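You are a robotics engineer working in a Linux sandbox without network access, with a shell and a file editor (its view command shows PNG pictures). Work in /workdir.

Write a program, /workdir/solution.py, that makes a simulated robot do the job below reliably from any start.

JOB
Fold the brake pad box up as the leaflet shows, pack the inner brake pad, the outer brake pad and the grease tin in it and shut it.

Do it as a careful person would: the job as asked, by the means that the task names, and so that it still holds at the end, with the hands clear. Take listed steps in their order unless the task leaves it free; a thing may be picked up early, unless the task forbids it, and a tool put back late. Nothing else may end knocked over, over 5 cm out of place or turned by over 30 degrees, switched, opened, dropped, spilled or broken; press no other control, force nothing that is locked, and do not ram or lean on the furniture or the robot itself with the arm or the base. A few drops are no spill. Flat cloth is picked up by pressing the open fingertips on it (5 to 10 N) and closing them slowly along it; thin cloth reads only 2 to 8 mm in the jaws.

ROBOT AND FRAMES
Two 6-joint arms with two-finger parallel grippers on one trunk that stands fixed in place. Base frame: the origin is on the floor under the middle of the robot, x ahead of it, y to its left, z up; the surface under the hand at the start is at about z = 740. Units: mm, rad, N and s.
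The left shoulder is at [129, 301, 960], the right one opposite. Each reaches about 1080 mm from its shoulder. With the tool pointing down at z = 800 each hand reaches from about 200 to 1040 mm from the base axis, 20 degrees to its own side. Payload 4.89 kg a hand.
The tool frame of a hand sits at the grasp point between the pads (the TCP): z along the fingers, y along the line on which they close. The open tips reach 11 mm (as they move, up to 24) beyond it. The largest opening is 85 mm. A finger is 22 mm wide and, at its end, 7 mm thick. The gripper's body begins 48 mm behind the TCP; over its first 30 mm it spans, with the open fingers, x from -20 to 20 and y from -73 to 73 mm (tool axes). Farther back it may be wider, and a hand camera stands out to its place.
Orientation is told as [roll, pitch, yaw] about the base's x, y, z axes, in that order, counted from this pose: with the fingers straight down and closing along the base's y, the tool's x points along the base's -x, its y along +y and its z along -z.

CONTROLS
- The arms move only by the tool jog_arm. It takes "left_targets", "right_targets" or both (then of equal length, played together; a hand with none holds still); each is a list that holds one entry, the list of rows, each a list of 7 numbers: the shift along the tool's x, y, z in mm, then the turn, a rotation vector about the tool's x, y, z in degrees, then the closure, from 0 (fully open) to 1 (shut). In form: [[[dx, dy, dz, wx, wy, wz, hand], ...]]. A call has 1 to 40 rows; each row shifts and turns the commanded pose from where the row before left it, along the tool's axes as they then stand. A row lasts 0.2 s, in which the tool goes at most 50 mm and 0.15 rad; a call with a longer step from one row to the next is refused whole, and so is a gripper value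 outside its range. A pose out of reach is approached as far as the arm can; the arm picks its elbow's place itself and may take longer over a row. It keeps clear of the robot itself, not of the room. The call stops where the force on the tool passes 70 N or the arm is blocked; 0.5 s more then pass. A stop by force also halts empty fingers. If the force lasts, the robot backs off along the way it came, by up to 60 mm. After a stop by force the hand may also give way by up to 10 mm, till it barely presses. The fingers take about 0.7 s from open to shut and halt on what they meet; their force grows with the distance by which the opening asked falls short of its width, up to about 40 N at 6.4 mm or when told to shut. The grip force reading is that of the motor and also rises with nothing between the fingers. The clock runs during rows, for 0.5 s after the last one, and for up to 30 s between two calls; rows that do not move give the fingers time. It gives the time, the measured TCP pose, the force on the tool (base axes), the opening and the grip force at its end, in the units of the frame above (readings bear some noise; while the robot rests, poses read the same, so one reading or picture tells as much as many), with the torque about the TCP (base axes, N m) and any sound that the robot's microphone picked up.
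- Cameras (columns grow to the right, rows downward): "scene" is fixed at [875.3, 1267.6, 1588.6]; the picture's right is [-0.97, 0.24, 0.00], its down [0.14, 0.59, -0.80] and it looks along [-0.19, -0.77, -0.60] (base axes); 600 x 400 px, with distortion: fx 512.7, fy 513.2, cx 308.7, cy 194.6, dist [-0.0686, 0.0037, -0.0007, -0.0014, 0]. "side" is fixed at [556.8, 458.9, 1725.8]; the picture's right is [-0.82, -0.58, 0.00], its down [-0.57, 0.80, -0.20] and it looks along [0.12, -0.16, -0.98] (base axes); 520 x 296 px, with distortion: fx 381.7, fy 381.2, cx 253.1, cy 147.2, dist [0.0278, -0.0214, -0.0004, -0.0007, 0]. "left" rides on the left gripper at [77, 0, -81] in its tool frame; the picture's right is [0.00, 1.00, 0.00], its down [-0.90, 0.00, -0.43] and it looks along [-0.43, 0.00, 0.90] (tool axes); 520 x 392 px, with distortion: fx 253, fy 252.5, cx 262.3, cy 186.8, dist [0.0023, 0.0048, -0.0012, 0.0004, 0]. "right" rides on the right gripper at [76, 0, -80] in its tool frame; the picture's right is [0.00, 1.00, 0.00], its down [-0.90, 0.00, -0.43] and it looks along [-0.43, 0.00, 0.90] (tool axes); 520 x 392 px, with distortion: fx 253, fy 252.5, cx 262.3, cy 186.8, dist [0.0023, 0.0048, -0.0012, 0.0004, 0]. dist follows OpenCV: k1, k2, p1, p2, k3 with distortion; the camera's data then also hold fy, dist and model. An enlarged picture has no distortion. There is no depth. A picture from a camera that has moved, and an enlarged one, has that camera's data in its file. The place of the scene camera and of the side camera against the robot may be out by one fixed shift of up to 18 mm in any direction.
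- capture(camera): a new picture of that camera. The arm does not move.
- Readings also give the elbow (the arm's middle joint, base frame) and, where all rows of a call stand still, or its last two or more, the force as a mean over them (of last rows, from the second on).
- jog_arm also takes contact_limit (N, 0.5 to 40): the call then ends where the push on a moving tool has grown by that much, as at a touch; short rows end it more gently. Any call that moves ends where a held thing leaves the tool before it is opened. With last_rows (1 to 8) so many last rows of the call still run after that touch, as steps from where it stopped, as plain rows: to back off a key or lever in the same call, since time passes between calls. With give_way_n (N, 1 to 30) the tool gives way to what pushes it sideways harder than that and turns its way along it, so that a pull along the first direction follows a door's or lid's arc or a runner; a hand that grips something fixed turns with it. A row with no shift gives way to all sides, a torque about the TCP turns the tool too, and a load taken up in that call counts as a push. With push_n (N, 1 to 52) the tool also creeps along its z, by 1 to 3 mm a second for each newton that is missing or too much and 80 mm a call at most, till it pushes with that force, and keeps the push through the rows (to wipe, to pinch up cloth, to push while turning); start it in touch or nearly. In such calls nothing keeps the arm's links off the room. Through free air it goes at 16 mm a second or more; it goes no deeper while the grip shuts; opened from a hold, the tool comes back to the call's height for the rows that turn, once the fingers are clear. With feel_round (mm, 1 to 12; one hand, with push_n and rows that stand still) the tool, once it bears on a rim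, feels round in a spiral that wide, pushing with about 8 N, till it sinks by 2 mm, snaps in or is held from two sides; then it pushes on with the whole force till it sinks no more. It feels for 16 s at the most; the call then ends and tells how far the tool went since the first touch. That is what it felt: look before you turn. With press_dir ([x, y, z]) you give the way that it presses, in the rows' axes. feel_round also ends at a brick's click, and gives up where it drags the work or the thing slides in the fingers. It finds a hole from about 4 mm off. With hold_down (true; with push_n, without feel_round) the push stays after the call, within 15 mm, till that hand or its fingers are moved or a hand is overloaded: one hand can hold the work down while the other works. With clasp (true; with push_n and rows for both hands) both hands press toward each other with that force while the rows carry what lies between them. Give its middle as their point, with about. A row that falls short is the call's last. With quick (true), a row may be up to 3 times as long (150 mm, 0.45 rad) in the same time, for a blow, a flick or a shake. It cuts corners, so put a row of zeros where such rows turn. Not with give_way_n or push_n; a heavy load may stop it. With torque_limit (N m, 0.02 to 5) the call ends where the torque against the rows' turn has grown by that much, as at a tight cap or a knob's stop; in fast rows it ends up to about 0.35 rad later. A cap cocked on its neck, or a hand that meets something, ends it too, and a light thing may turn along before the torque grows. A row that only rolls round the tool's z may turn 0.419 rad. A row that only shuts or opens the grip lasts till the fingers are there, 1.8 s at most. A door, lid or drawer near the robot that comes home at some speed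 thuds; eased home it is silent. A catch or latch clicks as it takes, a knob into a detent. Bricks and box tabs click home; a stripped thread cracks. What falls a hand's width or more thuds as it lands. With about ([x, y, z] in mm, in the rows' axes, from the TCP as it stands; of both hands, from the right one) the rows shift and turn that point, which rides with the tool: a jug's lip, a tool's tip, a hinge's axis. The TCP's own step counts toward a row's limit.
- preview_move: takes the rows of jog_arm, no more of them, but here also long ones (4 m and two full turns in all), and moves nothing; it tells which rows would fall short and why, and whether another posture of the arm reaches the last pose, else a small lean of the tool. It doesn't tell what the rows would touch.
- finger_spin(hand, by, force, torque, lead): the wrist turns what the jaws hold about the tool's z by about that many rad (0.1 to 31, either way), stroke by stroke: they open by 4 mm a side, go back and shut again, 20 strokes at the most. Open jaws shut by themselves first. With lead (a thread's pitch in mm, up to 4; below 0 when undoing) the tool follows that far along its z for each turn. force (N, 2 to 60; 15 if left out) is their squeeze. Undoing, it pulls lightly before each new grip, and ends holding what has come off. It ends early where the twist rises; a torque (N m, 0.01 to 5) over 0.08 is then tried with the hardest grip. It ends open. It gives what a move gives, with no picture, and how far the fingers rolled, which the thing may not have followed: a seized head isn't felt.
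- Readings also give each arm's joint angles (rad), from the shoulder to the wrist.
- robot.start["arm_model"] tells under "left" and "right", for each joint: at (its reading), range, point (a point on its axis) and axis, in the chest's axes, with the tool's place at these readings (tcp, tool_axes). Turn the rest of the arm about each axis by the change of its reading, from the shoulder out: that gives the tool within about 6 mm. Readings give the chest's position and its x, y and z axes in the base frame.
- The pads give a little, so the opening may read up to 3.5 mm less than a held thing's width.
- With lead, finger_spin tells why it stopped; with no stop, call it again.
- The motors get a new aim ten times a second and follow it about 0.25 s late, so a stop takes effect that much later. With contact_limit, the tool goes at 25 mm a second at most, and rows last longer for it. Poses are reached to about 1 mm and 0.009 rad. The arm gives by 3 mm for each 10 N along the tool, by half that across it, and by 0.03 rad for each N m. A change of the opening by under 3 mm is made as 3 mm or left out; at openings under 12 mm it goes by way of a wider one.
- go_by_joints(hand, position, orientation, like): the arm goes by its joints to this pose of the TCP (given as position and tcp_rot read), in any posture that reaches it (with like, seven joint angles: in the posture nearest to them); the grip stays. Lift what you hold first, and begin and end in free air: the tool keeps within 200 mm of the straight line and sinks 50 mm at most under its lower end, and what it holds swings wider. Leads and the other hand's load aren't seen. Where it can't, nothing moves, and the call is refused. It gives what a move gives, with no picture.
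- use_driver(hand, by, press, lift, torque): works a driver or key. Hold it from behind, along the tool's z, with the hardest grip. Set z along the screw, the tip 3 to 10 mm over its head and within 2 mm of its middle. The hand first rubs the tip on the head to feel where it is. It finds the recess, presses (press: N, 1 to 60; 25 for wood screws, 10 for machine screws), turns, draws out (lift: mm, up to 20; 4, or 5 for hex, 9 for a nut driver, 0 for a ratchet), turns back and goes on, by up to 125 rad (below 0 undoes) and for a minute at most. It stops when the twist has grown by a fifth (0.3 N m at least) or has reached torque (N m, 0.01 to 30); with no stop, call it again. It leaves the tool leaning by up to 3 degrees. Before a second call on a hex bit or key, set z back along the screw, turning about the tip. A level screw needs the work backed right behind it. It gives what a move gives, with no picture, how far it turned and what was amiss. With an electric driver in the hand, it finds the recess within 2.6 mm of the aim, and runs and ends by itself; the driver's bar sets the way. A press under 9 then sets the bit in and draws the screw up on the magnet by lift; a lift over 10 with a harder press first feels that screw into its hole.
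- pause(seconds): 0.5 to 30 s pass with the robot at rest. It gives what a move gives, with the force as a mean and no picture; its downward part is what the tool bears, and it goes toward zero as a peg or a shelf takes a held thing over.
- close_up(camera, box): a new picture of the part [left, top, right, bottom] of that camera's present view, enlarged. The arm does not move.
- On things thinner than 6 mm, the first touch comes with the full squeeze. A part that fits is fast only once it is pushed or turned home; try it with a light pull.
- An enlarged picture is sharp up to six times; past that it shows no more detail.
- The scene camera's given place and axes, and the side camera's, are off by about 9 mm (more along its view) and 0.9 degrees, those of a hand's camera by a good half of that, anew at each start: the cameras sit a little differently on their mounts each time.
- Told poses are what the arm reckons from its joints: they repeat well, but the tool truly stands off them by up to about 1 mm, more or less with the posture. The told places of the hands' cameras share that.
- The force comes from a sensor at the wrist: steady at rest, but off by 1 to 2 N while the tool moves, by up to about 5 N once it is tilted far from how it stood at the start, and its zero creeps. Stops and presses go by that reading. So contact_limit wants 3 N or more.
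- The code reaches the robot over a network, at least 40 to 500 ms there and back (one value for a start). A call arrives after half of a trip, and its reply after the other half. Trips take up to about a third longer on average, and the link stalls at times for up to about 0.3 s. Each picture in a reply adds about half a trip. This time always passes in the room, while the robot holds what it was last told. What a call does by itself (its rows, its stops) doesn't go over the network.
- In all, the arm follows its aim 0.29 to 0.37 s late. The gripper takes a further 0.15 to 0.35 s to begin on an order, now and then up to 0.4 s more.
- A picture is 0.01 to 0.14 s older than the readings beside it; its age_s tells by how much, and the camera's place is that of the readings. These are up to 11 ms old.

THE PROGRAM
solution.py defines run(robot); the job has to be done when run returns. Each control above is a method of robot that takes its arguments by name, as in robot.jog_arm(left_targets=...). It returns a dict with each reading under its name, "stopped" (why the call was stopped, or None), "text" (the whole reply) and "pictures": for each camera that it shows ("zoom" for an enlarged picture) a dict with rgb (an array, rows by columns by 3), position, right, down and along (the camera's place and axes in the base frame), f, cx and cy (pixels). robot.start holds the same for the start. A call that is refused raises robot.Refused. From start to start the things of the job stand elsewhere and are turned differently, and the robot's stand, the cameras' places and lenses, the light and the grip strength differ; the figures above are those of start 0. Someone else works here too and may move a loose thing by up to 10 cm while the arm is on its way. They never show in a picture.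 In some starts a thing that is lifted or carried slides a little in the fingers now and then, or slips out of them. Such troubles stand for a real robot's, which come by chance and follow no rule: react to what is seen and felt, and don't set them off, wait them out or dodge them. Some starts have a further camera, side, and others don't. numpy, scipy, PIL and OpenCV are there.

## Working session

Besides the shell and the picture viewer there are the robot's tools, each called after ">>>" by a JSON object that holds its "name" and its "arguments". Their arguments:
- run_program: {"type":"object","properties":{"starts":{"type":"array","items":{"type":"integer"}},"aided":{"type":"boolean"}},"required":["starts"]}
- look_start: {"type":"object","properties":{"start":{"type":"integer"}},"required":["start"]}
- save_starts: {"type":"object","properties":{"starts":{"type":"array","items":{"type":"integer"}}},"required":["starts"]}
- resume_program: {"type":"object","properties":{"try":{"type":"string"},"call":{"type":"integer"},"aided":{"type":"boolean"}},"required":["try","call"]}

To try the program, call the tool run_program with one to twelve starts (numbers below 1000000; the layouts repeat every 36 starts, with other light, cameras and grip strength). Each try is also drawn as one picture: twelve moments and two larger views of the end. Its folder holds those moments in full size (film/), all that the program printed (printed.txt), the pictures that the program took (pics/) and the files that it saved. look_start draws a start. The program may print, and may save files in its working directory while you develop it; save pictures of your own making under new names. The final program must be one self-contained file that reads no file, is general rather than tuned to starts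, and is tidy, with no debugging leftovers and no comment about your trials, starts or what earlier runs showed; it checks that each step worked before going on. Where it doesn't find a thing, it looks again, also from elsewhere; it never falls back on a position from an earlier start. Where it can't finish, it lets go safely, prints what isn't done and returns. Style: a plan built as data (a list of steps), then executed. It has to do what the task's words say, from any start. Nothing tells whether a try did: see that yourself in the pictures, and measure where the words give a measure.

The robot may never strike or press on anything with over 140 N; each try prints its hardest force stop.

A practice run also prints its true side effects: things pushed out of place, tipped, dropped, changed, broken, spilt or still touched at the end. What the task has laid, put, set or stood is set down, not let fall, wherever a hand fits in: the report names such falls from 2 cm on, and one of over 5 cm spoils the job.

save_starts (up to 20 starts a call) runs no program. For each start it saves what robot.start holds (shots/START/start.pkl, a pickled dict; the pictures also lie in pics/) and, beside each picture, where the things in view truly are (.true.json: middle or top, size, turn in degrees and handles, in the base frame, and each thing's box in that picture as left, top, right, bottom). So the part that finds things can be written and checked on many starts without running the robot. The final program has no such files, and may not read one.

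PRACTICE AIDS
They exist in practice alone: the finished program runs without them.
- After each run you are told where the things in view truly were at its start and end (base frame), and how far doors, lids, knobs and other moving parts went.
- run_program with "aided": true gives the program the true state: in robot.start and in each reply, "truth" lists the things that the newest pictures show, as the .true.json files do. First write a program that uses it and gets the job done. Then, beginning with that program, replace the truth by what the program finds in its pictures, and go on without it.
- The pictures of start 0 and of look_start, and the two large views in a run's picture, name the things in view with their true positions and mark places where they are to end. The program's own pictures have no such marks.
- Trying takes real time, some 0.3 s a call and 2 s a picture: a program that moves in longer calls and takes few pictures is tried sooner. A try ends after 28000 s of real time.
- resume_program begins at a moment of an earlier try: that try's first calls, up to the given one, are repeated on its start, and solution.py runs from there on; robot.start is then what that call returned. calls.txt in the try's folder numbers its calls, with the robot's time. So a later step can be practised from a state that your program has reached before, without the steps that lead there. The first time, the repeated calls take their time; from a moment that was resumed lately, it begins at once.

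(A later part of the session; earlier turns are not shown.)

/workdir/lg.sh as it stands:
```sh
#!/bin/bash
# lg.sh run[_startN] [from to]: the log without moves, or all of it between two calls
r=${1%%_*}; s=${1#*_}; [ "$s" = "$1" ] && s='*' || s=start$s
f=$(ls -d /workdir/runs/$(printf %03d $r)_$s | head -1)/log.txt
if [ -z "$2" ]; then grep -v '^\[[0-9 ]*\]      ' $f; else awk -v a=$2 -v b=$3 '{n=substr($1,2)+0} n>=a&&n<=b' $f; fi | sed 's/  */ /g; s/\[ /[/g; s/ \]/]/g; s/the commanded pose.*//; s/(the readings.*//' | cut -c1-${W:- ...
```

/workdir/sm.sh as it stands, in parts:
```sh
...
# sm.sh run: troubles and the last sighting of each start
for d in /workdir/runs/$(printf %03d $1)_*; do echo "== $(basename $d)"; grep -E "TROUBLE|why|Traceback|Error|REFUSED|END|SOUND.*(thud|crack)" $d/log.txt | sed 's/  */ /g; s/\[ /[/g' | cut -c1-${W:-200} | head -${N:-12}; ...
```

>>> {"name": "run_program", "arguments": {"starts": [73,140,69,52,75,76,77,78,79,80,81,83], "aided": true}}

```text
start 73: the program ran to its end; ended at 1199 s after 470 calls; force stops 0; side effects: none; picture: runs/105_start73/film.png
truly, at the start (base frame, mm): brake pad box middle [713.0, 437.0, 741.0], turned 129.0 degrees; inner brake pad middle [930.0, 314.0, 749.0], turned -122.0 degrees; brake pad box inside top [712.0, 436.0, 743.0], turned 129.0 degrees; outer brake pad middle [779.0, 231.0, 749.0], turned 35.0 degrees; grease tin middle [715.0, 106.0, 749.0], turned 31.0 degrees; box leaflet middle [871.0, 25.0, 873.0], turned -135.0 degrees; brake pad box left lid wing middle [630.0, 238.0, 741.0], turned to 0.0 degrees (shut 90.0, open 0.0); brake pad box right lid wing middle [501.0, 399.0, 741.0], turned to 0.0 degrees (shut 90.0, open 0.0); brake pad box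 right back ear middle [568.0, 465.0, 741.0], turned to 0.0 degrees (shut 90.0, open 0.0); brake pad box lid flap middle [501.0, 266.0, 741.0], turned to 0.0 degrees (shut 90.0, open 0.0); brake pad box right side middle [643.0, 525.0, 741.0], turned to 0.0 degrees (shut 90.0, open 0.0); brake pad box lid middle [568.0, 320.0, 741.0], turned to 0.0 degrees (shut 90.0, open 0.0); brake pad box left back ear middle [710.0, 289.0, 741.0], turned to 0.0 degrees (shut 90.0, open 0.0); brake pad box back wall middle [639.0, 377.0, 741.0], turned to -0.0 degrees (shut 90.0, open 0.0)
truly, at the end (base frame, mm): brake pad box middle [593.0, 223.0, 741.0], turned 126.0 degrees; inner brake pad middle [620.0, 181.0, 752.0], turned -143.0 degrees; brake pad box inside top [592.0, 222.0, 743.0], turned 126.0 degrees; outer brake pad middle [562.0, 259.0, 752.0], turned 36.0 degrees; grease tin middle [590.0, 221.0, 752.0], turned 40.0 degrees; brake pad box right lid wing middle [539.0, 290.0, 767.0], turned to 93.6 degrees (shut 90.0, open 0.0); brake pad box right side middle [540.0, 297.0, 763.0], turned to 90.4 degrees (shut 90.0, open 0.0); brake pad box right back ear middle [497.0, 235.0, 763.0], turned to 89.4 degrees (shut 90.0, open 0.0); brake pad box right front ear middle [613.0, 316.0, 763.0], turned to 89.6 degrees (shut 90.0, open 0.0); brake pad box lid middle [588.0, 219.0, 783.0], turned to 93.7 degrees (shut 90.0, open 0.0)
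truly, parts that move: brake pad box left lid wing turns from 90 (shut) to 0 (open) degrees: 0 at the start, 0 to 172 on the way, 95 at the end; brake pad box right lid wing turns from 90 (shut) to 0 (open) degrees: 0 at the start, 0 to 172 on the way, 93.6 at the end; brake pad box right back ear turns from 90 (shut) to 0 (open) degrees: 0 at the start, -78.9 to 158 on the way, 89.4 at the end; brake pad box lid flap turns from 90 (shut) to 0 (open) degrees: 0 at the start, 0 to 95.6 on the way, 85.8 at the end; brake pad box right side turns from 90 (shut) to 0 (open) degrees: 0 at the start, 0 to 161 on the way, 90.4 at the end; brake pad box lid turns from 90 (shut) to 0 (open) degrees: 0 at the start, -0.2 to 93.7 on the way, 93.7 at the end; brake pad box left back ear turns from 90 (shut) to 0 (open) degrees: 0 at the start, -78.9 to 155.8 on the way, 89.4 at the end; brake pad box back wall turns from 90 (shut) to 0 (open) degrees: -0 at the start, -0.3 to 90.6 on the way, 87.1 at the end
The box is folded, packed and shut.

start 140: the program ran to its end; ended at 1313 s after 515 calls; force stops 0; side effects: none; picture: runs/105_start140/film.png
truly, at the start (base frame, mm): brake pad box middle [798.0, 515.0, 741.0], turned 113.0 degrees; inner brake pad middle [981.0, 362.0, 749.0], turned -27.0 degrees; brake pad box inside top [797.0, 515.0, 743.0], turned 113.0 degrees; outer brake pad middle [881.0, 279.0, 749.0], turned 110.0 degrees; grease tin middle [692.0, 257.0, 749.0], turned 99.0 degrees; brake pad box right lid wing middle [584.0, 537.0, 741.0], turned to 0.0 degrees (shut 90.0, open 0.0); box leaflet middle [913.0, 53.0, 873.0], turned -137.0 degrees; brake pad box lid flap middle [547.0, 409.0, 741.0], turned to 0.0 degrees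 (shut 90.0, open 0.0); brake pad box left lid wing middle [664.0, 347.0, 741.0], turned to 0.0 degrees (shut 90.0, open 0.0); brake pad box lid middle [627.0, 443.0, 741.0], turned to -0.0 degrees (shut 90.0, open 0.0); brake pad box right back ear middle [667.0, 582.0, 741.0], turned to 0.0 degrees (shut 90.0, open 0.0)
truly, at the end (base frame, mm): brake pad box middle [646.0, 199.0, 741.0], turned 105.0 degrees; inner brake pad middle [656.0, 151.0, 752.0], turned 15.0 degrees; brake pad box inside top [645.0, 198.0, 743.0], turned 105.0 degrees; outer brake pad middle [632.0, 246.0, 752.0], turned -164.0 degrees; grease tin middle [645.0, 199.0, 752.0], turned 83.0 degrees; brake pad box right back ear middle [560.0, 244.0, 763.0], turned to 89.4 degrees (shut 90.0, open 0.0); brake pad box right lid wing middle [619.0, 280.0, 767.0], turned to 93.8 degrees (shut 90.0, open 0.0); brake pad box right side middle [622.0, 287.0, 763.0], turned to 90.3 degrees (shut 90.0, open 0.0)
truly, parts that move: brake pad box right lid wing turns from 90 (shut) to 0 (open) degrees: 0 at the start, 0 to 172 on the way, 93.8 at the end; brake pad box lid flap turns from 90 (shut) to 0 (open) degrees: 0 at the start, 0 to 95.9 on the way, 86 at the end; brake pad box left lid wing turns from 90 (shut) to 0 (open) degrees: 0 at the start, 0 to 172 on the way, 94.2 at the end; brake pad box lid turns from 90 (shut) to 0 (open) degrees: -0 at the start, -0.2 to 93.5 on the way, 93.5 at the end; brake pad box right back ear turns from 90 (shut) to 0 (open) degrees: 0 at the start, -78.9 to 156.9 on the way, 89.4 at the end; brake pad box left back ear turns from 90 (shut) to 0 (open) degrees: 0 at the start, -78.9 to 158.1 on the way, 89.4 at the end; brake pad box left side turns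 from 90 (shut) to 0 (open) degrees: 0 at the start, 0 to 161 on the way, 91.3 at the end; brake pad box back wall turns from 90 (shut) to 0 (open) degrees: -0 at the start, -0.3 to 90.6 on the way, 87.1 at the end
The box is folded, packed and shut.

start 69: the program ran to its end; ended at 1200 s after 485 calls; force stops 0; side effects: none; picture: runs/105_start69/film.png
truly, at the start (base frame, mm): brake pad box middle [690.0, 229.0, 741.0], turned 125.0 degrees; inner brake pad middle [1073.0, 364.0, 749.0], turned 99.0 degrees; brake pad box inside top [689.0, 228.0, 743.0], turned 125.0 degrees; outer brake pad middle [893.0, 171.0, 749.0], turned 74.0 degrees; grease tin middle [773.0, 56.0, 749.0], turned 12.0 degrees; brake pad box left lid wing middle [594.0, 36.0, 741.0], turned to 0.0 degrees (shut 90.0, open 0.0); brake pad box left back ear middle [677.0, 82.0, 741.0], turned to 0.0 degrees (shut 90.0, open 0.0); brake pad box right back ear middle [548.0, 267.0, 741.0], turned to 0.0 degrees (shut 90.0, open 0.0); brake pad box right lid wing middle [476.0, 206.0, 741.0], turned to 0.0 degrees (shut 90.0, open 0.0); brake pad box right side middle [625.0, 322.0, 741.0], turned to 0.0 degrees (shut 90.0, open 0.0); brake pad box lid middle [537.0, 123.0, 741.0], turned to 0.0 degrees (shut 90.0, open 0.0); brake pad box lid flap middle [467.0, 74.0, 741.0], turned to 0.0 degrees (shut 90.0, open 0.0); brake pad box left side middle [755.0, 136.0, 741.0], turned to 0.0 degrees (shut 90.0, open 0.0); brake pad box back wall middle [612.0, 174.0, 741.0], turned to -0.0 degrees (shut 90.0, open 0.0); brake pad box right front ear middle [706.0, 378.0, 741.0], turned to -0.0 degrees (shut 90.0, open 0.0); box leaflet middle [989.0, 35.0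, 873.0], turned -136.0 degrees
truly, at the end (base frame, mm): brake pad box middle [648.0, 151.0, 741.0], turned 124.0 degrees; inner brake pad middle [674.0, 110.0, 752.0], turned 34.0 degrees; brake pad box inside top [646.0, 150.0, 743.0], turned 124.0 degrees; outer brake pad middle [617.0, 191.0, 752.0], turned 34.0 degrees; grease tin middle [647.0, 152.0, 752.0], turned 17.0 degrees
truly, parts that move: brake pad box left lid wing turns from 90 (shut) to 0 (open) degrees: 0 at the start, 0 to 172 on the way, 96.7 at the end; brake pad box left back ear turns from 90 (shut) to 0 (open) degrees: 0 at the start, -78.9 to 157 on the way, 89.4 at the end; brake pad box right back ear turns from 90 (shut) to 0 (open) degrees: 0 at the start, -78.9 to 155.3 on the way, 89.4 at the end; brake pad box right lid wing turns from 90 (shut) to 0 (open) degrees: 0 at the start, 0 to 172 on the way, 94.8 at the end; brake pad box right side turns from 90 (shut) to 0 (open) degrees: 0 at the start, 0 to 161.2 on the way, 90.2 at the end; brake pad box lid turns from 90 (shut) to 0 (open) degrees: 0 at the start, -0.2 to 95.4 on the way, 95.4 at the end; brake pad box lid flap turns from 90 (shut) to 0 (open) degrees: 0 at the start, 0 to 94 on the way, 84.1 at the end; brake pad box left side turns from 90 (shut) to 0 (open) degrees: 0 at the start, 0 to 161.3 on the way, 91 at the end
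The box is folded, packed and shut.

start 52: the program ran to its end; ended at 1362 s after 531 calls; force stops 0; side effects: none; picture: runs/105_start52/film.png
truly, at the start (base frame, mm): brake pad box middle [695.0, 360.0, 741.0], turned -56.0 degrees; inner brake pad middle [991.0, 360.0, 749.0], turned -78.0 degrees; brake pad box inside top [697.0, 361.0, 743.0], turned -56.0 degrees; outer brake pad middle [868.0, 212.0, 749.0], turned 118.0 degrees; grease tin middle [602.0, 103.0, 749.0], turned -29.0 degrees; brake pad box left side middle [632.0, 454.0, 741.0], turned to 0.0 degrees (shut 90.0, open 0.0); brake pad box left front ear middle [551.0, 399.0, 741.0], turned to -0.0 degrees (shut 90.0, open 0.0); brake pad box left back ear middle [711.0, 507.0, 741.0], turned to 0.0 degrees (shut 90.0, open 0.0); brake pad box front wall middle [616.0, 307.0, 741.0], turned to -0.0 degrees (shut 90.0, open 0.0); brake pad box left lid wing middle [794.0, 552.0, 741.0], turned to 0.0 degrees (shut 90.0, open 0.0); brake pad box wall top middle [595.0, 293.0, 741.0], turned to -0.0 degrees (shut 90.0, open 0.0); brake pad box back wall middle [775.0, 414.0, 741.0], turned to -0.0 degrees (shut 90.0, open 0.0); brake pad box right front ear middle [677.0, 212.0, 741.0], turned to -0.0 degrees (shut 90.0, open 0.0); brake pad box inner wall middle [575.0, 279.0, 741.0], turned to 0.0 degrees (shut 90.0, open 0.0); box leaflet middle [927.0, 31.0, 873.0], turned -135.0 degrees; brake pad box lid middle [850.0, 464.0, 741.0], turned to 0.0 degrees (shut 90.0, open 0.0)
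truly, at the end (base frame, mm): brake pad box middle [604.0, 165.0, 741.0], turned -54.0 degrees; inner brake pad middle [575.0, 203.0, 752.0], turned -141.0 degrees; brake pad box inside top [606.0, 166.0, 743.0], turned -54.0 degrees; outer brake pad middle [636.0, 128.0, 752.0], turned 37.0 degrees; grease tin middle [604.0, 169.0, 752.0], turned -21.0 degrees; brake pad box left side middle [550.0, 239.0, 763.0], turned to 91.4 degrees (shut 90.0, open 0.0); brake pad box left lid wing middle [557.0, 237.0, 765.0], turned to 95.2 degrees (shut 90.0, open 0.0)
truly, parts that move: brake pad box left side turns from 90 (shut) to 0 (open) degrees: 0 at the start, 0 to 160.9 on the way, 91.4 at the end; brake pad box left front ear turns from 90 (shut) to 0 (open) degrees: -0 at the start, -78.9 to 156.4 on the way, 89.6 at the end; brake pad box left back ear turns from 90 (shut) to 0 (open) degrees: 0 at the start, -78.9 to 157.6 on the way, 89.5 at the end; brake pad box front wall turns from 90 (shut) to 0 (open) degrees: -0 at the start, -0.1 to 90.6 on the way, 89.3 at the end; brake pad box left lid wing turns from 90 (shut) to 0 (open) degrees: 0 at the start, 0 to 172 on the way, 95.2 at the end; brake pad box wall top turns from 90 (shut) to 0 (open) degrees: -0 at the start, -0 to 99 on the way, 87.9 at the end; brake pad box back wall turns from 90 (shut) to 0 (open) degrees: -0 at the start, -0.3 to 90.6 on the way, 88 at the end; brake pad box right front ear turns from 90 (shut) to 0 (open) degrees: -0 at the start, -78.9 to 155.9 on the way, 89.5 at the end
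slide the blank within reach: there is no way to slide the inner brake pad
pack the outer brake pad: stopped in row 9 (left hand): the held thing left the tool; the commanded pose is now the measured one
The box is folded, packed and shut.

start 75: the program ran to its end; ended at 1209 s after 449 calls; force stops 0; side effects: none; picture: runs/105_start75/film.png
truly, at the start (base frame, mm): brake pad box middle [717.0, 27.0, 741.0], turned -20.0 degrees; inner brake pad middle [1055.0, 321.0, 749.0], turned 82.0 degrees; brake pad box inside top [718.0, 29.0, 743.0], turned -20.0 degrees; outer brake pad middle [957.0, 83.0, 749.0], turned -155.0 degrees; grease tin middle [804.0, -214.0, 749.0], turned 82.0 degrees; brake pad box inner wall middle [667.0, -109.0, 741.0], turned to 0.0 degrees (shut 90.0, open 0.0); brake pad box wall top middle [675.0, -86.0, 741.0], turned to -0.0 degrees (shut 90.0, open 0.0); brake pad box front wall middle [684.0, -63.0, 741.0], turned to -0.0 degrees (shut 90.0, open 0.0); brake pad box right front ear middle [789.0, -104.0, 741.0], turned to -0.0 degrees (shut 90.0, open 0.0); brake pad box left front ear middle [577.0, -26.0, 741.0], turned to -0.0 degrees (shut 90.0, open 0.0); brake pad box left lid wing middle [685.0, 240.0, 741.0], turned to 0.0 degrees (shut 90.0, open 0.0); brake pad box right side middle [823.0, -12.0, 741.0], turned to 0.0 degrees (shut 90.0, open 0.0); brake pad box left back ear middle [644.0, 155.0, 741.0], turned to 0.0 degrees (shut 90.0, open 0.0); brake pad box left side middle [611.0, 66.0, 741.0], turned to 0.0 degrees (shut 90.0, open 0.0); brake pad box lid middle [781.0, 202.0, 741.0], turned to 0.0 degrees (shut 90.0, open 0.0); brake pad box lid flap middle [811.0,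 283.0, 741.0], turned to 0.0 degrees (shut 90.0, open 0.0)
truly, at the end (base frame, mm): brake pad box middle [720.0, 14.0, 741.0], turned -21.0 degrees; inner brake pad middle [676.0, 34.0, 752.0], turned -113.0 degrees; brake pad box inside top [720.0, 16.0, 743.0], turned -21.0 degrees; outer brake pad middle [768.0, 0.0, 752.0], turned -111.0 degrees; grease tin middle [717.0, 19.0, 755.0], turned 91.0 degrees
truly, parts that move: brake pad box inner wall turns from 90 (shut) to 0 (open) degrees: 0 at the start, 0 to 98.9 on the way, 89.8 at the end; brake pad box wall top turns from 90 (shut) to 0 (open) degrees: -0 at the start, -0 to 99.1 on the way, 89.3 at the end; brake pad box front wall turns from 90 (shut) to 0 (open) degrees: -0 at the start, -0.1 to 90.6 on the way, 89.3 at the end; brake pad box right front ear turns from 90 (shut) to 0 (open) degrees: -0 at the start, -78.9 to 156.7 on the way, 89.5 at the end; brake pad box left front ear turns from 90 (shut) to 0 (open) degrees: -0 at the start, -78.9 to 157.6 on the way, 89.6 at the end; brake pad box left lid wing turns from 90 (shut) to 0 (open) degrees: 0 at the start, 0 to 172 on the way, 93.9 at the end; brake pad box right side turns from 90 (shut) to 0 (open) degrees: 0 at the start, 0 to 161.3 on the way, 90.2 at the end; brake pad box left back ear turns from 90 (shut) to 0 (open) degrees: 0 at the start, -78.9 to 157 on the way, 89.4 at the end
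The box is folded, packed and shut.

start 76: the program ran to its end; ended at 1085 s after 423 calls; force stops 0; side effects: none; picture: runs/105_start76/film.png
truly, at the start (base frame, mm): brake pad box middle [597.0, 137.0, 741.0], turned -7.0 degrees; inner brake pad middle [951.0, 353.0, 749.0], turned 51.0 degrees; brake pad box inside top [597.0, 138.0, 743.0], turned -7.0 degrees; outer brake pad middle [870.0, 158.0, 749.0], turned 98.0 degrees; grease tin middle [806.0, 88.0, 749.0], turned 138.0 degrees; brake pad box lid flap middle [632.0, 407.0, 741.0], turned to 0.0 degrees (shut 90.0, open 0.0); brake pad box inner wall middle [578.0, -7.0, 741.0], turned to 0.0 degrees (shut 90.0, open 0.0); brake pad box wall top middle [581.0, 17.0, 741.0], turned to -0.0 degrees (shut 90.0, open 0.0); brake pad box left lid wing middle [519.0, 338.0, 741.0], turned to 0.0 degrees (shut 90.0, open 0.0); brake pad box lid middle [621.0, 321.0, 741.0], turned to 0.0 degrees (shut 90.0, open 0.0); brake pad box front wall middle [585.0, 42.0, 741.0], turned to -0.0 degrees (shut 90.0, open 0.0); brake pad box right front ear middle [696.0, 25.0, 741.0], turned to -0.0 degrees (shut 90.0, open 0.0); brake pad box right lid wing middle [724.0, 311.0, 741.0], turned to 0.0 degrees (shut 90.0, open 0.0); brake pad box left front ear middle [472.0, 54.0, 741.0], turned to -0.0 degrees (shut 90.0, open 0.0); brake pad box left back ear middle [497.0, 246.0, 741.0], turned to 0.0 degrees (shut 90.0, open 0.0); brake pad box back wall middle [609.0, 232.0, 741.0], turned to -0.0 degrees (shut 90.0, open 0.0)
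truly, at the end (base frame, mm): brake pad box middle [558.0, 51.0, 741.0], turned -10.0 degrees; inner brake pad middle [511.0, 63.0, 752.0], turned 81.0 degrees; brake pad box inside top [558.0, 53.0, 743.0], turned -10.0 degrees; outer brake pad middle [608.0, 44.0, 752.0], turned 80.0 degrees; grease tin middle [560.0, 53.0, 752.0], turned 128.0 degrees
truly, parts that move: brake pad box lid flap turns from 90 (shut) to 0 (open) degrees: 0 at the start, 0 to 95.6 on the way, 86.3 at the end; brake pad box inner wall turns from 90 (shut) to 0 (open) degrees: 0 at the start, 0 to 98.6 on the way, 90.4 at the end; brake pad box wall top turns from 90 (shut) to 0 (open) degrees: -0 at the start, -0 to 98.9 on the way, 88.7 at the end; brake pad box left lid wing turns from 90 (shut) to 0 (open) degrees: 0 at the start, 0 to 172 on the way, 95.2 at the end; brake pad box lid turns from 90 (shut) to 0 (open) degrees: 0 at the start, -0.2 to 93.1 on the way, 93.1 at the end; brake pad box front wall turns from 90 (shut) to 0 (open) degrees: -0 at the start, -0.1 to 90.6 on the way, 89.3 at the end; brake pad box right front ear turns from 90 (shut) to 0 (open) degrees: -0 at the start, -78.9 to 155.8 on the way, 89.5 at the end; brake pad box right lid wing turns from 90 (shut) to 0 (open) degrees: 0 at the start, 0 to 172 on the way, 92.5 at the end
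The box is folded, packed and shut.

start 77: the program ran to its end; ended at 1168 s after 466 calls; force stops 0; side effects: none; picture: runs/105_start77/film.png
truly, at the start (base frame, mm): brake pad box middle [679.0, -114.0, 741.0], turned 95.0 degrees; inner brake pad middle [1067.0, -221.0, 749.0], turned -16.0 degrees; brake pad box inside top [677.0, -115.0, 743.0], turned 95.0 degrees; outer brake pad middle [831.0, -358.0, 749.0], turned 57.0 degrees; grease tin middle [668.0, -373.0, 749.0], turned 80.0 degrees; box leaflet middle [727.0, -534.0, 873.0], turned 180.0 degrees; brake pad box right back ear middle [575.0, -10.0, 741.0], turned to 0.0 degrees (shut 90.0, open 0.0); brake pad box right side middle [670.0, -2.0, 741.0], turned to 0.0 degrees (shut 90.0, open 0.0); brake pad box right lid wing middle [482.0, -27.0, 741.0], turned to 0.0 degrees (shut 90.0, open 0.0); brake pad box right front ear middle [767.0, 6.0, 741.0], turned to -0.0 degrees (shut 90.0, open 0.0); brake pad box back wall middle [583.0, -122.0, 741.0], turned to -0.0 degrees (shut 90.0, open 0.0); brake pad box left back ear middle [593.0, -235.0, 741.0], turned to 0.0 degrees (shut 90.0, open 0.0); brake pad box lid middle [493.0, -129.0, 741.0], turned to 0.0 degrees (shut 90.0, open 0.0); brake pad box left lid wing middle [499.0, -232.0, 741.0], turned to 0.0 degrees (shut 90.0, open 0.0); brake pad box front wall middle [774.0, -107.0, 741.0], turned to -0.0 degrees (shut 90.0, open 0.0); brake pad box left side middle [688.0, -227.0, 741.0], turned to 0.0 degrees (shut 90.0, open 0.0)
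truly, at the end (base frame, mm): brake pad box middle [670.0, -122.0, 741.0], turned 122.0 degrees; inner brake pad middle [692.0, -167.0, 752.0], turned 32.0 degrees; brake pad box inside top [669.0, -122.0, 743.0], turned 122.0 degrees; outer brake pad middle [643.0, -83.0, 752.0], turned 32.0 degrees; grease tin middle [664.0, -123.0, 752.0], turned 82.0 degrees
truly, parts that move: brake pad box right back ear turns from 90 (shut) to 0 (open) degrees: 0 at the start, -78.9 to 155.4 on the way, 89.4 at the end; brake pad box right side turns from 90 (shut) to 0 (open) degrees: 0 at the start, -0.1 to 161 on the way, 89.2 at the end; brake pad box right lid wing turns from 90 (shut) to 0 (open) degrees: 0 at the start, 0 to 172 on the way, 93.7 at the end; brake pad box right front ear turns from 90 (shut) to 0 (open) degrees: -0 at the start, -78.9 to 156.6 on the way, 89.5 at the end; brake pad box back wall turns from 90 (shut) to 0 (open) degrees: -0 at the start, -0.3 to 90.6 on the way, 88.9 at the end; brake pad box left back ear turns from 90 (shut) to 0 (open) degrees: 0 at the start, -78.9 to 157 on the way, 89.5 at the end; brake pad box lid turns from 90 (shut) to 0 (open) degrees: 0 at the start, -0.2 to 92.6 on the way, 92.6 at the end; brake pad box left lid wing turns from 90 (shut) to 0 (open) degrees: 0 at the start, 0 to 172 on the way, 95.2 at the end
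The box is folded, packed and shut.

start 78: the program ran to its end; ended at 1406 s after 499 calls; force stops 0; side effects: none; picture: runs/105_start78/film.png
truly, at the start (base frame, mm): brake pad box middle [650.0, -99.0, 741.0], turned -81.0 degrees; inner brake pad middle [996.0, -307.0, 749.0], turned 31.0 degrees; brake pad box inside top [652.0, -99.0, 743.0], turned -81.0 degrees; outer brake pad middle [835.0, -263.0, 749.0], turned 79.0 degrees; grease tin middle [492.0, -323.0, 749.0], turned 84.0 degrees; brake pad box left front ear middle [535.0, -3.0, 741.0], turned to -0.0 degrees (shut 90.0, open 0.0); brake pad box left side middle [632.0, 13.0, 741.0], turned to 0.0 degrees (shut 90.0, open 0.0); box leaflet middle [727.0, -484.0, 873.0], turned 180.0 degrees; brake pad box front wall middle [556.0, -114.0, 741.0], turned to -0.0 degrees (shut 90.0, open 0.0); brake pad box wall top middle [531.0, -118.0, 741.0], turned to -0.0 degrees (shut 90.0, open 0.0); brake pad box left back ear middle [726.0, 28.0, 741.0], turned to 0.0 degrees (shut 90.0, open 0.0); brake pad box inner wall middle [507.0, -122.0, 741.0], turned to 0.0 degrees (shut 90.0, open 0.0); brake pad box back wall middle [745.0, -83.0, 741.0], turned to -0.0 degrees (shut 90.0, open 0.0); brake pad box right front ear middle [572.0, -226.0, 741.0], turned to -0.0 degrees (shut 90.0, open 0.0); brake pad box left lid wing middle [820.0, 34.0, 741.0], turned to 0.0 degrees (shut 90.0, open 0.0); brake pad box right side middle [669.0, -211.0, 741.0], turned to 0.0 degrees (shut 90.0, open 0.0)
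truly, at the end (base frame, mm): brake pad box middle [499.0, -91.0, 741.0], turned -82.0 degrees; inner brake pad middle [496.0, -40.0, 752.0], turned 7.0 degrees; brake pad box inside top [501.0, -91.0, 743.0], turned -82.0 degrees; outer brake pad middle [509.0, -139.0, 752.0], turned 6.0 degrees; grease tin middle [502.0, -90.0, 752.0], turned 91.0 degrees; brake pad box right front ear middle [437.0, -164.0, 763.0], turned to 89.6 degrees (shut 90.0, open 0.0); brake pad box right side middle [511.0, -182.0, 763.0], turned to 90.6 degrees (shut 90.0, open 0.0); brake pad box right lid wing middle [515.0, -175.0, 766.0], turned to 94.9 degrees (shut 90.0, open 0.0); brake pad box wall top middle [429.0, -100.0, 785.0], turned to 88.1 degrees (shut 90.0, open 0.0); brake pad box front wall middle [425.0, -101.0, 763.0], turned to 89.3 degrees (shut 90.0, open 0.0); brake pad box inner wall middle [432.0, -100.0, 764.0], turned to 90.9 degrees (shut 90.0, open 0.0); brake pad box lid flap middle [437.0, -99.0, 763.0], turned to 84.8 degrees (shut 90.0, open 0.0); brake pad box lid middle [506.0, -90.0, 782.0], turned to 94.7 degrees (shut 90.0, open 0.0)
truly, parts that move: brake pad box left front ear turns from 90 (shut) to 0 (open) degrees: -0 at the start, -78.9 to 157.5 on the way, 89.6 at the end; brake pad box left side turns from 90 (shut) to 0 (open) degrees: 0 at the start, 0 to 161 on the way, 91.5 at the end; brake pad box front wall turns from 90 (shut) to 0 (open) degrees: -0 at the start, -0.1 to 90.7 on the way, 89.3 at the end; brake pad box wall top turns from 90 (shut) to 0 (open) degrees: -0 at the start, -0 to 99 on the way, 88.1 at the end; brake pad box left back ear turns from 90 (shut) to 0 (open) degrees: 0 at the start, -78.9 to 156.8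 on the way, 89.4 at the end; brake pad box inner wall turns from 90 (shut) to 0 (open) degrees: 0 at the start, 0 to 99.4 on the way, 90.9 at the end; brake pad box back wall turns from 90 (shut) to 0 (open) degrees: -0 at the start, -0.3 to 90.6 on the way, 87.2 at the end; brake pad box right front ear turns from 90 (shut) to 0 (open) degrees: -0 at the start, -78.9 to 155.9 on the way, 89.6 at the end
pack the inner brake pad: the right hand came down at the wrong height
The box is folded, packed and shut.

start 79: the program ran to its end; ended at 1186 s after 496 calls; force stops 0; side effects: none; picture: runs/105_start79/film.png
truly, at the start (base frame, mm): brake pad box middle [718.0, 286.0, 741.0], turned 132.0 degrees; inner brake pad middle [1065.0, 336.0, 749.0], turned -15.0 degrees; brake pad box inside top [717.0, 285.0, 743.0], turned 132.0 degrees; outer brake pad middle [941.0, 271.0, 749.0], turned -30.0 degrees; grease tin middle [790.0, 78.0, 749.0], turned -129.0 degrees; brake pad box right side middle [642.0, 370.0, 741.0], turned to 0.0 degrees (shut 90.0, open 0.0); brake pad box right front ear middle [715.0, 436.0, 741.0], turned to -0.0 degrees (shut 90.0, open 0.0); brake pad box right back ear middle [572.0, 307.0, 741.0], turned to 0.0 degrees (shut 90.0, open 0.0); brake pad box front wall middle [789.0, 350.0, 741.0], turned to -0.0 degrees (shut 90.0, open 0.0); brake pad box wall top middle [808.0, 367.0, 741.0], turned to -0.0 degrees (shut 90.0, open 0.0); brake pad box right lid wing middle [508.0, 236.0, 741.0], turned to 0.0 degrees (shut 90.0, open 0.0); brake pad box inner wall middle [826.0, 383.0, 741.0], turned to 0.0 degrees (shut 90.0, open 0.0); brake pad box back wall middle [647.0, 222.0, 741.0], turned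 to -0.0 degrees (shut 90.0, open 0.0); brake pad box left lid wing middle [647.0, 83.0, 741.0], turned to 0.0 degrees (shut 90.0, open 0.0); brake pad box lid flap middle [516.0, 104.0, 741.0], turned to 0.0 degrees (shut 90.0, open 0.0); brake pad box lid middle [580.0, 162.0, 741.0], turned to 0.0 degrees (shut 90.0, open 0.0)
truly, at the end (base frame, mm): brake pad box middle [594.0, 185.0, 741.0], turned 132.0 degrees; inner brake pad middle [626.0, 148.0, 752.0], turned 41.0 degrees; brake pad box inside top [593.0, 184.0, 743.0], turned 132.0 degrees; outer brake pad middle [558.0, 219.0, 752.0], turned 43.0 degrees; grease tin middle [590.0, 183.0, 752.0], turned -117.0 degrees; brake pad box right side middle [533.0, 253.0, 763.0], turned to 90.0 degrees (shut 90.0, open 0.0); brake pad box right lid wing middle [533.0, 246.0, 765.0], turned to 94.0 degrees (shut 90.0, open 0.0); brake pad box right front ear middle [603.0, 281.0, 763.0], turned to 89.5 degrees (shut 90.0, open 0.0); brake pad box right back ear middle [496.0, 187.0, 763.0], turned to 89.4 degrees (shut 90.0, open 0.0)
truly, parts that move: brake pad box right side turns from 90 (shut) to 0 (open) degrees: 0 at the start, 0 to 161.1 on the way, 90 at the end; brake pad box right front ear turns from 90 (shut) to 0 (open) degrees: -0 at the start, -78.9 to 153.9 on the way, 89.5 at the end; brake pad box right back ear turns from 90 (shut) to 0 (open) degrees: 0 at the start, -78.9 to 156.6 on the way, 89.4 at the end; brake pad box front wall turns from 90 (shut) to 0 (open) degrees: -0 at the start, -0 to 90.6 on the way, 89.3 at the end; brake pad box wall top turns from 90 (shut) to 0 (open) degrees: -0 at the start, -0 to 98.7 on the way, 89.6 at the end; brake pad box right lid wing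 turns from 90 (shut) to 0 (open) degrees: 0 at the start, 0 to 172 on the way, 94 at the end; brake pad box inner wall turns from 90 (shut) to 0 (open) degrees: 0 at the start, 0 to 100 on the way, 89.4 at the end; brake pad box back wall turns from 90 (shut) to 0 (open) degrees: -0 at the start, -0.3 to 90.6 on the way, 87.3 at the end
The box is folded, packed and shut.

start 80: the program ran to its end; ended at 1451 s after 584 calls; force stops 0; side effects: none; picture: runs/105_start80/film.png
truly, at the start (base frame, mm): brake pad box middle [617.0, 322.0, 741.0], turned 137.0 degrees; inner brake pad middle [919.0, 344.0, 749.0], turned 117.0 degrees; brake pad box inside top [615.0, 320.0, 743.0], turned 137.0 degrees; outer brake pad middle [790.0, 198.0, 749.0], turned -151.0 degrees; grease tin middle [640.0, 67.0, 749.0], turned -125.0 degrees; brake pad box right side middle [534.0, 398.0, 741.0], turned to 0.0 degrees (shut 90.0, open 0.0); brake pad box left lid wing middle [564.0, 113.0, 741.0], turned to 0.0 degrees (shut 90.0, open 0.0); brake pad box right back ear middle [469.0, 328.0, 741.0], turned to 0.0 degrees (shut 90.0, open 0.0); brake pad box right front ear middle [600.0, 470.0, 741.0], turned to -0.0 degrees (shut 90.0, open 0.0); brake pad box left back ear middle [635.0, 175.0, 741.0], turned to 0.0 degrees (shut 90.0, open 0.0); brake pad box right lid wing middle [412.0, 253.0, 741.0], turned to 0.0 degrees (shut 90.0, open 0.0); brake pad box back wall middle [552.0, 251.0, 741.0], turned to -0.0 degrees (shut 90.0, open 0.0); brake pad box front wall middle [682.0, 392.0, 741.0], turned to -0.0 degrees (shut 90.0, open 0.0); box leaflet middle [927.0, 101.0, 873.0], turned -135.0 degrees; brake pad box lid flap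 middle [432.0, 122.0, 741.0], turned to 0.0 degrees (shut 90.0, open 0.0); brake pad box wall top middle [699.0, 410.0, 741.0], turned to -0.0 degrees (shut 90.0, open 0.0)
truly, at the end (base frame, mm): brake pad box middle [523.0, 227.0, 741.0], turned -179.0 degrees; inner brake pad middle [572.0, 225.0, 752.0], turned 90.0 degrees; brake pad box inside top [523.0, 225.0, 743.0], turned -179.0 degrees; outer brake pad middle [475.0, 220.0, 752.0], turned -90.0 degrees; grease tin middle [524.0, 222.0, 752.0], turned -129.0 degrees; brake pad box wall top middle [522.0, 298.0, 785.0], turned to 88.8 degrees (shut 90.0, open 0.0); brake pad box right front ear middle [458.0, 297.0, 763.0], turned to 89.6 degrees (shut 90.0, open 0.0); brake pad box front wall middle [522.0, 301.0, 763.0], turned to 89.3 degrees (shut 90.0, open 0.0); brake pad box inner wall middle [522.0, 294.0, 764.0], turned to 90.2 degrees (shut 90.0, open 0.0); brake pad box lid flap middle [522.0, 290.0, 765.0], turned to 85.8 degrees (shut 90.0, open 0.0); brake pad box right lid wing middle [437.0, 221.0, 767.0], turned to 92.1 degrees (shut 90.0, open 0.0); brake pad box right side middle [432.0, 226.0, 763.0], turned to 90.5 degrees (shut 90.0, open 0.0); brake pad box lid middle [523.0, 220.0, 784.0], turned to 93.7 degrees (shut 90.0, open 0.0); brake pad box left front ear middle [586.0, 299.0, 763.0], turned to 89.5 degrees (shut 90.0, open 0.0)
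truly, parts that move: brake pad box right side turns from 90 (shut) to 0 (open) degrees: 0 at the start, 0 to 160.6 on the way, 90.5 at the end; brake pad box left lid wing turns from 90 (shut) to 0 (open) degrees: 0 at the start, 0 to 172 on the way, 93.2 at the end; brake pad box right back ear turns from 90 (shut) to 0 (open) degrees: 0 at the start, -78.5 to 155.8 on the way, 89.4 at the end; brake pad box right front ear turns from 90 (shut) to 0 (open) degrees: -0 at the start, -78.5 to 156.9 on the way, 89.6 at the end; brake pad box left back ear turns from 90 (shut) to 0 (open) degrees: 0 at the start, -78.9 to 154.6 on the way, 89.4 at the end; brake pad box right lid wing turns from 90 (shut) to 0 (open) degrees: 0 at the start, 0 to 172 on the way, 92.1 at the end; brake pad box back wall turns from 90 (shut) to 0 (open) degrees: -0 at the start, -0.3 to 90.6 on the way, 87.1 at the end; brake pad box front wall turns from 90 (shut) to 0 (open) degrees: -0 at the start, -0.1 to 90.6 on the way, 89.3 at the end
slide the blank within reach: the grease tin isn't in the jaws
pack the inner brake pad: stopped in row 1 (left hand): the held thing left the tool; the commanded pose is now the measured one
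pack the outer brake pad: stopped in row 8 (left hand): the held thing left the tool; the commanded pose is now the measured one
The box is folded, packed and shut.

start 81: the program ran to its end; ended at 1469 s after 535 calls; force stops 0; side effects: none; picture: runs/105_start81/film.png
truly, at the start (base frame, mm): brake pad box middle [744.0, -22.0, 741.0], turned 86.0 degrees; inner brake pad middle [900.0, -346.0, 749.0], turned -100.0 degrees; brake pad box inside top [743.0, -22.0, 743.0], turned 86.0 degrees; outer brake pad middle [756.0, -250.0, 749.0], turned -111.0 degrees; grease tin middle [460.0, -225.0, 749.0], turned 19.0 degrees; box leaflet middle [617.0, -447.0, 873.0], turned 175.0 degrees; brake pad box right back ear middle [658.0, 97.0, 741.0], turned to 0.0 degrees (shut 90.0, open 0.0); brake pad box right side middle [753.0, 90.0, 741.0], turned to 0.0 degrees (shut 90.0, open 0.0); brake pad box right lid wing middle [563.0, 94.0, 741.0], turned to 0.0 degrees (shut 90.0, open 0.0); brake pad box right front ear middle [850.0, 83.0, 741.0], turned to -0.0 degrees (shut 90.0, open 0.0); brake pad box back wall middle [649.0, -16.0, 741.0], turned to -0.0 degrees (shut 90.0, open 0.0); brake pad box lid middle [559.0, -9.0, 741.0], turned to 0.0 degrees (shut 90.0, open 0.0); brake pad box front wall middle [840.0, -29.0, 741.0], turned to -0.0 degrees (shut 90.0, open 0.0); brake pad box wall top middle [865.0, -31.0, 741.0], turned to -0.0 degrees (shut 90.0, open 0.0); brake pad box inner wall middle [889.0, -33.0, 741.0], turned to 0.0 degrees (shut 90.0, open 0.0); brake pad box lid flap middle [473.0, -3.0, 741.0], turned to 0.0 degrees (shut 90.0, open 0.0)
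truly, at the end (base frame, mm): brake pad box middle [665.0, -57.0, 741.0], turned 113.0 degrees; inner brake pad middle [682.0, -104.0, 752.0], turned -156.0 degrees; brake pad box inside top [663.0, -58.0, 743.0], turned 113.0 degrees; outer brake pad middle [644.0, -15.0, 752.0], turned -157.0 degrees; grease tin middle [662.0, -59.0, 752.0], turned 43.0 degrees; box leaflet middle [617.0, -447.0, 873.0], turned 175.0 degrees
truly, parts that move: brake pad box right back ear turns from 90 (shut) to 0 (open) degrees: 0 at the start, -78.9 to 156.4 on the way, 89.4 at the end; brake pad box right side turns from 90 (shut) to 0 (open) degrees: 0 at the start, 0 to 161 on the way, 91.5 at the end; brake pad box right lid wing turns from 90 (shut) to 0 (open) degrees: 0 at the start, 0 to 172 on the way, 93.4 at the end; brake pad box right front ear turns from 90 (shut) to 0 (open) degrees: -0 at the start, -78.9 to 157.4 on the way, 89.6 at the end; brake pad box back wall turns from 90 (shut) to 0 (open) degrees: -0 at the start, -0.3 to 90.6 on the way, 87.2 at the end; brake pad box lid turns from 90 (shut) to 0 (open) degrees: 0 at the start, -0.2 to 94.6 on the way, 94.6 at the end; brake pad box front wall turns from 90 (shut) to 0 (open) degrees: -0 at the start, -0.1 to 90.6 on the way, 89.3 at the end; brake pad box wall top turns from 90 (shut) to 0 (open) degrees: -0 at the start, -0 to 99 on the way, 91.4 at the end
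The box is folded, packed and shut.

start 83: the program ran to its end; ended at 1356 s after 514 calls; force stops 0; side effects: none; picture: runs/105_start83/film.png
truly, at the start (base frame, mm): brake pad box middle [678.0, 478.0, 741.0], turned 100.0 degrees; inner brake pad middle [901.0, 339.0, 749.0], turned -68.0 degrees; brake pad box inside top [676.0, 478.0, 743.0], turned 100.0 degrees; outer brake pad middle [825.0, 248.0, 749.0], turned -98.0 degrees; grease tin middle [593.0, 237.0, 749.0], turned -80.0 degrees; brake pad box right back ear middle [565.0, 573.0, 741.0], turned to 0.0 degrees (shut 90.0, open 0.0); brake pad box right lid wing middle [474.0, 547.0, 741.0], turned to 0.0 degrees (shut 90.0, open 0.0); brake pad box back wall middle [584.0, 461.0, 741.0], turned to -0.0 degrees (shut 90.0, open 0.0); brake pad box lid middle [495.0, 445.0, 741.0], turned to -0.0 degrees (shut 90.0, open 0.0); brake pad box right side middle [658.0, 589.0, 741.0], turned to 0.0 degrees (shut 90.0, open 0.0); brake pad box lid flap middle [410.0, 430.0, 741.0], turned to 0.0 degrees (shut 90.0, open 0.0); brake pad box left lid wing middle [510.0, 343.0, 741.0], turned to 0.0 degrees (shut 90.0, open 0.0); brake pad box left back ear middle [604.0, 350.0, 741.0], turned to 0.0 degrees (shut 90.0, open 0.0); brake pad box right front ear middle [755.0, 606.0, 741.0], turned to -0.0 degrees (shut 90.0, open 0.0); brake pad box front wall middle [772.0, 495.0, 741.0], turned to -0.0 degrees (shut 90.0, open 0.0); brake pad box left side middle [698.0, 367.0, 741.0], turned to 0.0 degrees (shut 90.0, open 0.0)
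truly, at the end (base frame, mm): brake pad box middle [494.0, 138.0, 741.0], turned 92.0 degrees; inner brake pad middle [494.0, 89.0, 752.0], turned 2.0 degrees; brake pad box inside top [492.0, 138.0, 743.0], turned 92.0 degrees; outer brake pad middle [487.0, 187.0, 752.0], turned 3.0 degrees; grease tin middle [491.0, 140.0, 752.0], turned -75.0 degrees; brake pad box right side middle [490.0, 230.0, 763.0], turned to 90.7 degrees (shut 90.0, open 0.0); brake pad box right lid wing middle [485.0, 224.0, 765.0], turned to 94.2 degrees (shut 90.0, open 0.0); brake pad box right back ear middle [420.0, 202.0, 763.0], turned to 89.4 degrees (shut 90.0, open 0.0)
truly, parts that move: brake pad box right back ear turns from 90 (shut) to 0 (open) degrees: 0 at the start, -78.9 to 158.8 on the way, 89.4 at the end; brake pad box right lid wing turns from 90 (shut) to 0 (open) degrees: 0 at the start, 0 to 172 on the way, 94.2 at the end; brake pad box back wall turns from 90 (shut) to 0 (open) degrees: -0 at the start, -0.3 to 90.6 on the way, 87.3 at the end; brake pad box lid turns from 90 (shut) to 0 (open) degrees: -0 at the start, -0.2 to 95.2 on the way, 95.2 at the end; brake pad box right side turns from 90 (shut) to 0 (open) degrees: 0 at the start, 0 to 161.1 on the way, 90.7 at the end; brake pad box lid flap turns from 90 (shut) to 0 (open) degrees: 0 at the start, 0 to 94.8 on the way, 84.4 at the end; brake pad box left lid wing turns from 90 (shut) to 0 (open) degrees: 0 at the start, 0 to 172 on the way, 94 at the end; brake pad box left back ear turns from 90 (shut) to 0 (open) degrees: 0 at the start, -78.9 to 156.9 on the way, 89.4 at the end
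The box is folded, packed and shut.
```

```bash
cd /workdir; for s in 73 140 69 52 75 76 77 78 79 80 81 83; do echo "$s: $(grep -h 'survey errs' runs/105_start$s/log.txt | sed 's/.*errs: //; s/  */ /g' | tr '\n' '|')"; done; ./lg.sh 105_52 | sed -n 1,40p | cut -c1-170; echo; ./lg.sh 105_75 | awk '/===== 14/,0' | cut -c1-170
```

```text
73: leaflet [2.2 3.7] -0.5 table [739.7 194. ] 45.5 things [7, 1, 2]|leaflet [ 3.2 -3.8] -1.0 table [754.6 198.1] 45.0 things [5, 3, 3]|
140: leaflet [5.6 4.6] -0.5 table [781.8 247.7] 44.5 things [7, 6, 9]|leaflet [ 3. -2.7] -0.5 table [784.8 240.5] 44.5 things [3, 2, 5]|
69: leaflet [-18.8 -10.5] -0.5 table [809.5 179.8] 44.5 things [20, 22, 27]|leaflet [-4.6 -2.4] -1.0 table [824. 199.2] 45.0 things [3, 1, 3]|
52: leaflet [-19.1 -17.5] -2.5 table [743.2 189. ] 44.5 things [17, 19, 22]|leaflet [-3.2 -1.1] 0.0 table [750.8 203.6] 44.5 things [3, 3, 1]|
75: 
76: 
77: leaflet [ 3.9 -7.2] 0.0 table [ 722.2 -299.8] -0.5 things [10, 9, 12]|leaflet [ 3.2 -4.8] -0.5 table [ 727.1 -291.4] 0.0 things [2, 1, 3]|
78: leaflet [ 9.8 -2.4] -0.5 table [ 730.1 -239.9] 1.0 things [6, 4, 4]|leaflet [-0.2 -2.6] -0.5 table [ 723.8 -243.2] 0.0 things [3, 1, 2]|
79: leaflet [-2.5 -1.7] -0.5 table [787.4 163.3] 45.0 things [5, 5, 2]|
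80: leaflet [-0.6 5.7] 0.0 table [745.6 265.7] 46.0 things [15, 11, 10]|leaflet [11.6 4.7] 0.5 table [755.7 270.8] 45.0 things [6, 7, 1]|
81: leaflet [ 2.4 -2.6] -0.5 table [ 728.1 -242.6] -0.5 things [5, 3, 4]|leaflet [-2. -1.4] 0.0 table [ 724.2 -246. ] 0.0 things [2, 3, 1]|
83: leaflet [8.3 9.3] 0.0 table [750.1 272.4] 45.5 things [7, 5, 5]|
[0 0] ===== 0 find the blank and the parts
[4 0] table Place(origin=array([743.2, 189. , 740.]), yaw=44.5) leaflet Place(origin=array([861. , 72.1, 740.]), yaw=222.5) {'inner brake pad': Place(origin=array([983.2,
[4 0] survey errs: leaflet [-19.1 -17.5] -2.5 table [743.2 189.] 44.5 things [17, 19, 22]
[4 0] ===== 1 slide the blank within reach
[4 0] work_place Place(origin=array([527.2, 153. , 740.]), yaw=np.float64(303.7042228837842)) cpu 4.3
[7 14] sight_thing [596.2 95. 740.] 0.0 score 0.88 from [596.2 96. 740.] 0.0
[7 14] thing grease tin [596.2 95. 740.] 0.0 err [-5.8 -8.] 29.0
[19 44] work_place Place(origin=array([527.2, 153. , 740.]), yaw=np.float64(303.7042228837842)) cpu 4.3
[21 50] sight_thing [870.2 223. 740.] 118.0 score 0.87 from [869.2 225. 740.] 120.0
[22 50] label ('outer brake pad', np.float32(0.6575488))
[22 50] thing outer brake pad [870.2 223. 740.] 118.0 err [2.2 11.] 0.0
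[34 77] work_place Place(origin=array([527.2, 153. , 740.]), yaw=np.float64(303.7042228837842)) cpu 5.1
[36 84] sight_thing [987.2 370. 740.] 102.0 score 0.88 from [986.2 372. 740.] 100.0
[37 84] label ('inner brake pad', np.float32(0.5484405))
[37 84] thing inner brake pad [987.2 370. 740.] 102.0 err [-3.8 10.] 0.0
[37 84] TROUBLE there is no way to slide the inner brake pad ['carry_out', 'do', 'make_room', 'clear_away', 'draw_near', 'thing_slide']
[39 100] see share 1.00 moved 7.9 box [683.5 359.8] 303.9 err [-6.2 -9.6] -0.1 | 
[41 103] sight_thing [986.2 370. 740.] 102.0 score 0.88 from [987.2 370. 740.] 100.0
[42 103] label ('inner brake pad', np.float32(0.5102376))
[42 103] thing inner brake pad [986.2 370. 740.] 102.0 err [-4.8 10.] 0.0
[44 105] sight_thing [910.2 240. 740.] 73.0 score 0.89 from [912.2 241. 740.] 70.0
[45 105] label ('outer brake pad', np.float32(0.62254745))
[45 105] thing outer brake pad [910.2 240. 740.] 73.0 err [-3.8 10.] 0.0
[47 108] sight_thing [601.2 -45. 740.] 0.0 score 0.89 from [602.2 -46. 740.] 0.0
[47 108] thing grease tin [601.2 -45. 740.] 0.0 err [-1.8 10.] 27.0
[47 108] work_place Place(origin=array([563.5, 139.8, 740.]), yaw=np.float64(303.85007291467275)) cpu 4.2
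[47 108] slide ['left'] 15 [683.5 359.8] 304 -> [591.9 191.8] 304
[63 147] see share 1.00 moved 50.6 box [641.1 252.2] 305.9 err [-6.8 11.3] -0.1 | 
[63 147] work_place Place(origin=array([581.1, 152.2, 740.]), yaw=np.float64(305.91675516284977)) cpu 3.2
[66 158] sight_thing [922.2 225. 740.] 72.0 score 0.88 from [922.2 225. 740.] 70.0
[67 158] label ('outer brake pad', np.float32(0.60885376))
[67 158] thing outer brake pad [922.2 225. 740.] 72.0 err [8.2 -5.] -1.0
[79 189] work_place Place(origin=array([581.1, 152.2, 740.]), yaw=np.float64(305.91675516284977)) cpu 2.9
[79 189] slide ['left'] 15 [641.1 252.2] 306 -> [569.1 132.2] 306
[93 222] see share 1.00 moved 28.6 box [600.1 171.7] 306.7 err [-7.1 11.7] -0.3 | 
[93 222] work_place Place(origin=array([600.1, 171.7, 740.]), yaw=np.float64(306.6671214482949)) cpu 0.7
[93 222] ===== 2 learn how the hands' cameras sit
[107 259] see share 0.98 moved 27.2 box [588.9 147.4] 306.4 err [5.6 -11.9] -0.6 | 
[110 264] cams {'left': array([8.2, 5.7, 8.5, 0.3, 0.1, 0.1]), 'right': array([-7.8, 5.1, -2.5, -0.5, -0.4, -0.3])} box [594.4 159.1] 306.8 err [-0.5 -0.4] -0.2 | 
[110 264] survey errs: leaflet [-3.2 -1.1] 0.0 table [750.8 203.6] 44.5 things [3, 3, 1]

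[341 912] ===== 14 pack the inner brake pad
[344 924] sight_thing [1055.6 320.8 740.] 81.0 score 0.87 from [1054.6 320.8 740.] 80.0
[345 924] label ('inner brake pad', np.float32(0.5975752))
[345 924] thing inner brake pad [1055.6 320.8 740.] 81.0 err [0.6 -0.2] -1.0
[345 924] slide ['left'] 9 [1055.6 320.8] 81 -> [965.6 365.8] 81
[357 954] sight_thing [967.6 364.8 740.] 76.0 score 0.87 from [968.6 365.8 740.] 70.0
[358 954] label ('inner brake pad', np.float32(0.5309546))
[358 954] thing inner brake pad [967.6 364.8 740.] 76.0 err [0.6 -0.2] 1.0
[367 984] see share 0.99 moved 1.7 box [718.7 15.] 338.4 err [-0.3 -0.1] -0.6 | fw=90/89 wt=90/89 iw=90/90 bw=30/31 lid=22/23 flap=54/51? ls=96/92 lfe=89/90 lbe=88/87 lw=
[374 1000] sight_thing [674.2 33.8 743.] -113.6 score 0.84 from [674.2 35.8 743.] -111.6
[374 1000] ===== 15 pack the outer brake pad
[377 1011] sight_thing [956.6 80.8 740.] 25.0 score 0.85 from [958.6 83.8 740.] 20.0
[378 1011] label ('outer brake pad', np.float32(0.6882889))
[378 1011] thing outer brake pad [956.6 80.8 740.] 25.0 err [-0.4 -2.2] 0.0
[378 1011] slide ['left'] 9 [956.6 80.8] 25 -> [926.6 155.8] 25
[388 1037] sight_thing [927.6 154.8 740.] 19.0 score 0.87 from [929.6 155.8 740.] 20.0
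[389 1037] label ('outer brake pad', np.float32(0.6475594))
[389 1037] thing outer brake pad [927.6 154.8 740.] 19.0 err [-2.4 -0.2] 0.0
[398 1073] see share 0.98 moved 2.4 box [718.7 13.5] 338.9 err [1.6 -2.1] -0.1 | fw=90/89 wt=90/89 iw=90/90 bw=30/30 lid=22/23 flap=54/51? ls=96/91 lfe=89/90 lbe=88/87 lw
[406 1090] sight_thing [767.5 -0.4 743.] 67.9 score 0.85 from [765.5 -1.4 743.] 68.9
[406 1090] ===== 16 pack the grease tin
[409 1098] sight_thing [805.6 -216.2 740.] 0.0 score 0.87 from [805.6 -216.2 740.] 0.0
[409 1098] thing grease tin [805.6 -216.2 740.] 0.0 err [1.6 -2.2] -82.0
[418 1118] see share 0.98 moved 3.4 box [717.8 15.8] 338.4 err [-2.4 -0.] -0.6 | fw=90/89 wt=90/89 iw=90/90 bw=30/30 lid=22/23? flap=54/51 ls=96/91? lfe=89/90 lbe=88/87? 
[426 1136] sight_thing [718.9 18.6 743.] 158.4 score 0.60 from [718.9 18.6 743.] 158.4
[426 1136] ===== 17 shut the lid and tuck in its flap
[429 1144] see share 0.98 moved 2.8 box [719.5 14.3] 338.7 err [-0.2 -0.8] -0.3 | fw=90/89 wt=90/89 iw=90/90 bw=30/30? lid=22/23 flap=54/51 ls=96/91? lfe=89/90 lbe=88/87?
[436 1159] see share 0.95 moved 1.3 box [719.9 13.3] 338.8 err [0.6 -1.7] -0.2 | fw=90/89 wt=90/89 iw=90/90 bw=30/30? lid=22/23 flap=54/51 ls=96/91 lfe=89/90 lbe=88/87? l
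[448 1204] see share 0.93 moved 2.8 box [718. 14.4] 338.5 err [-2. -0.4] -0.5 | fw=90/89? wt=90/89 iw=90/90? bw=86/87 lid=92/94 flap=84/85 ls=96/91 lfe=89/90 lbe=88/89 lw
[449 1209] END cpu 51
```

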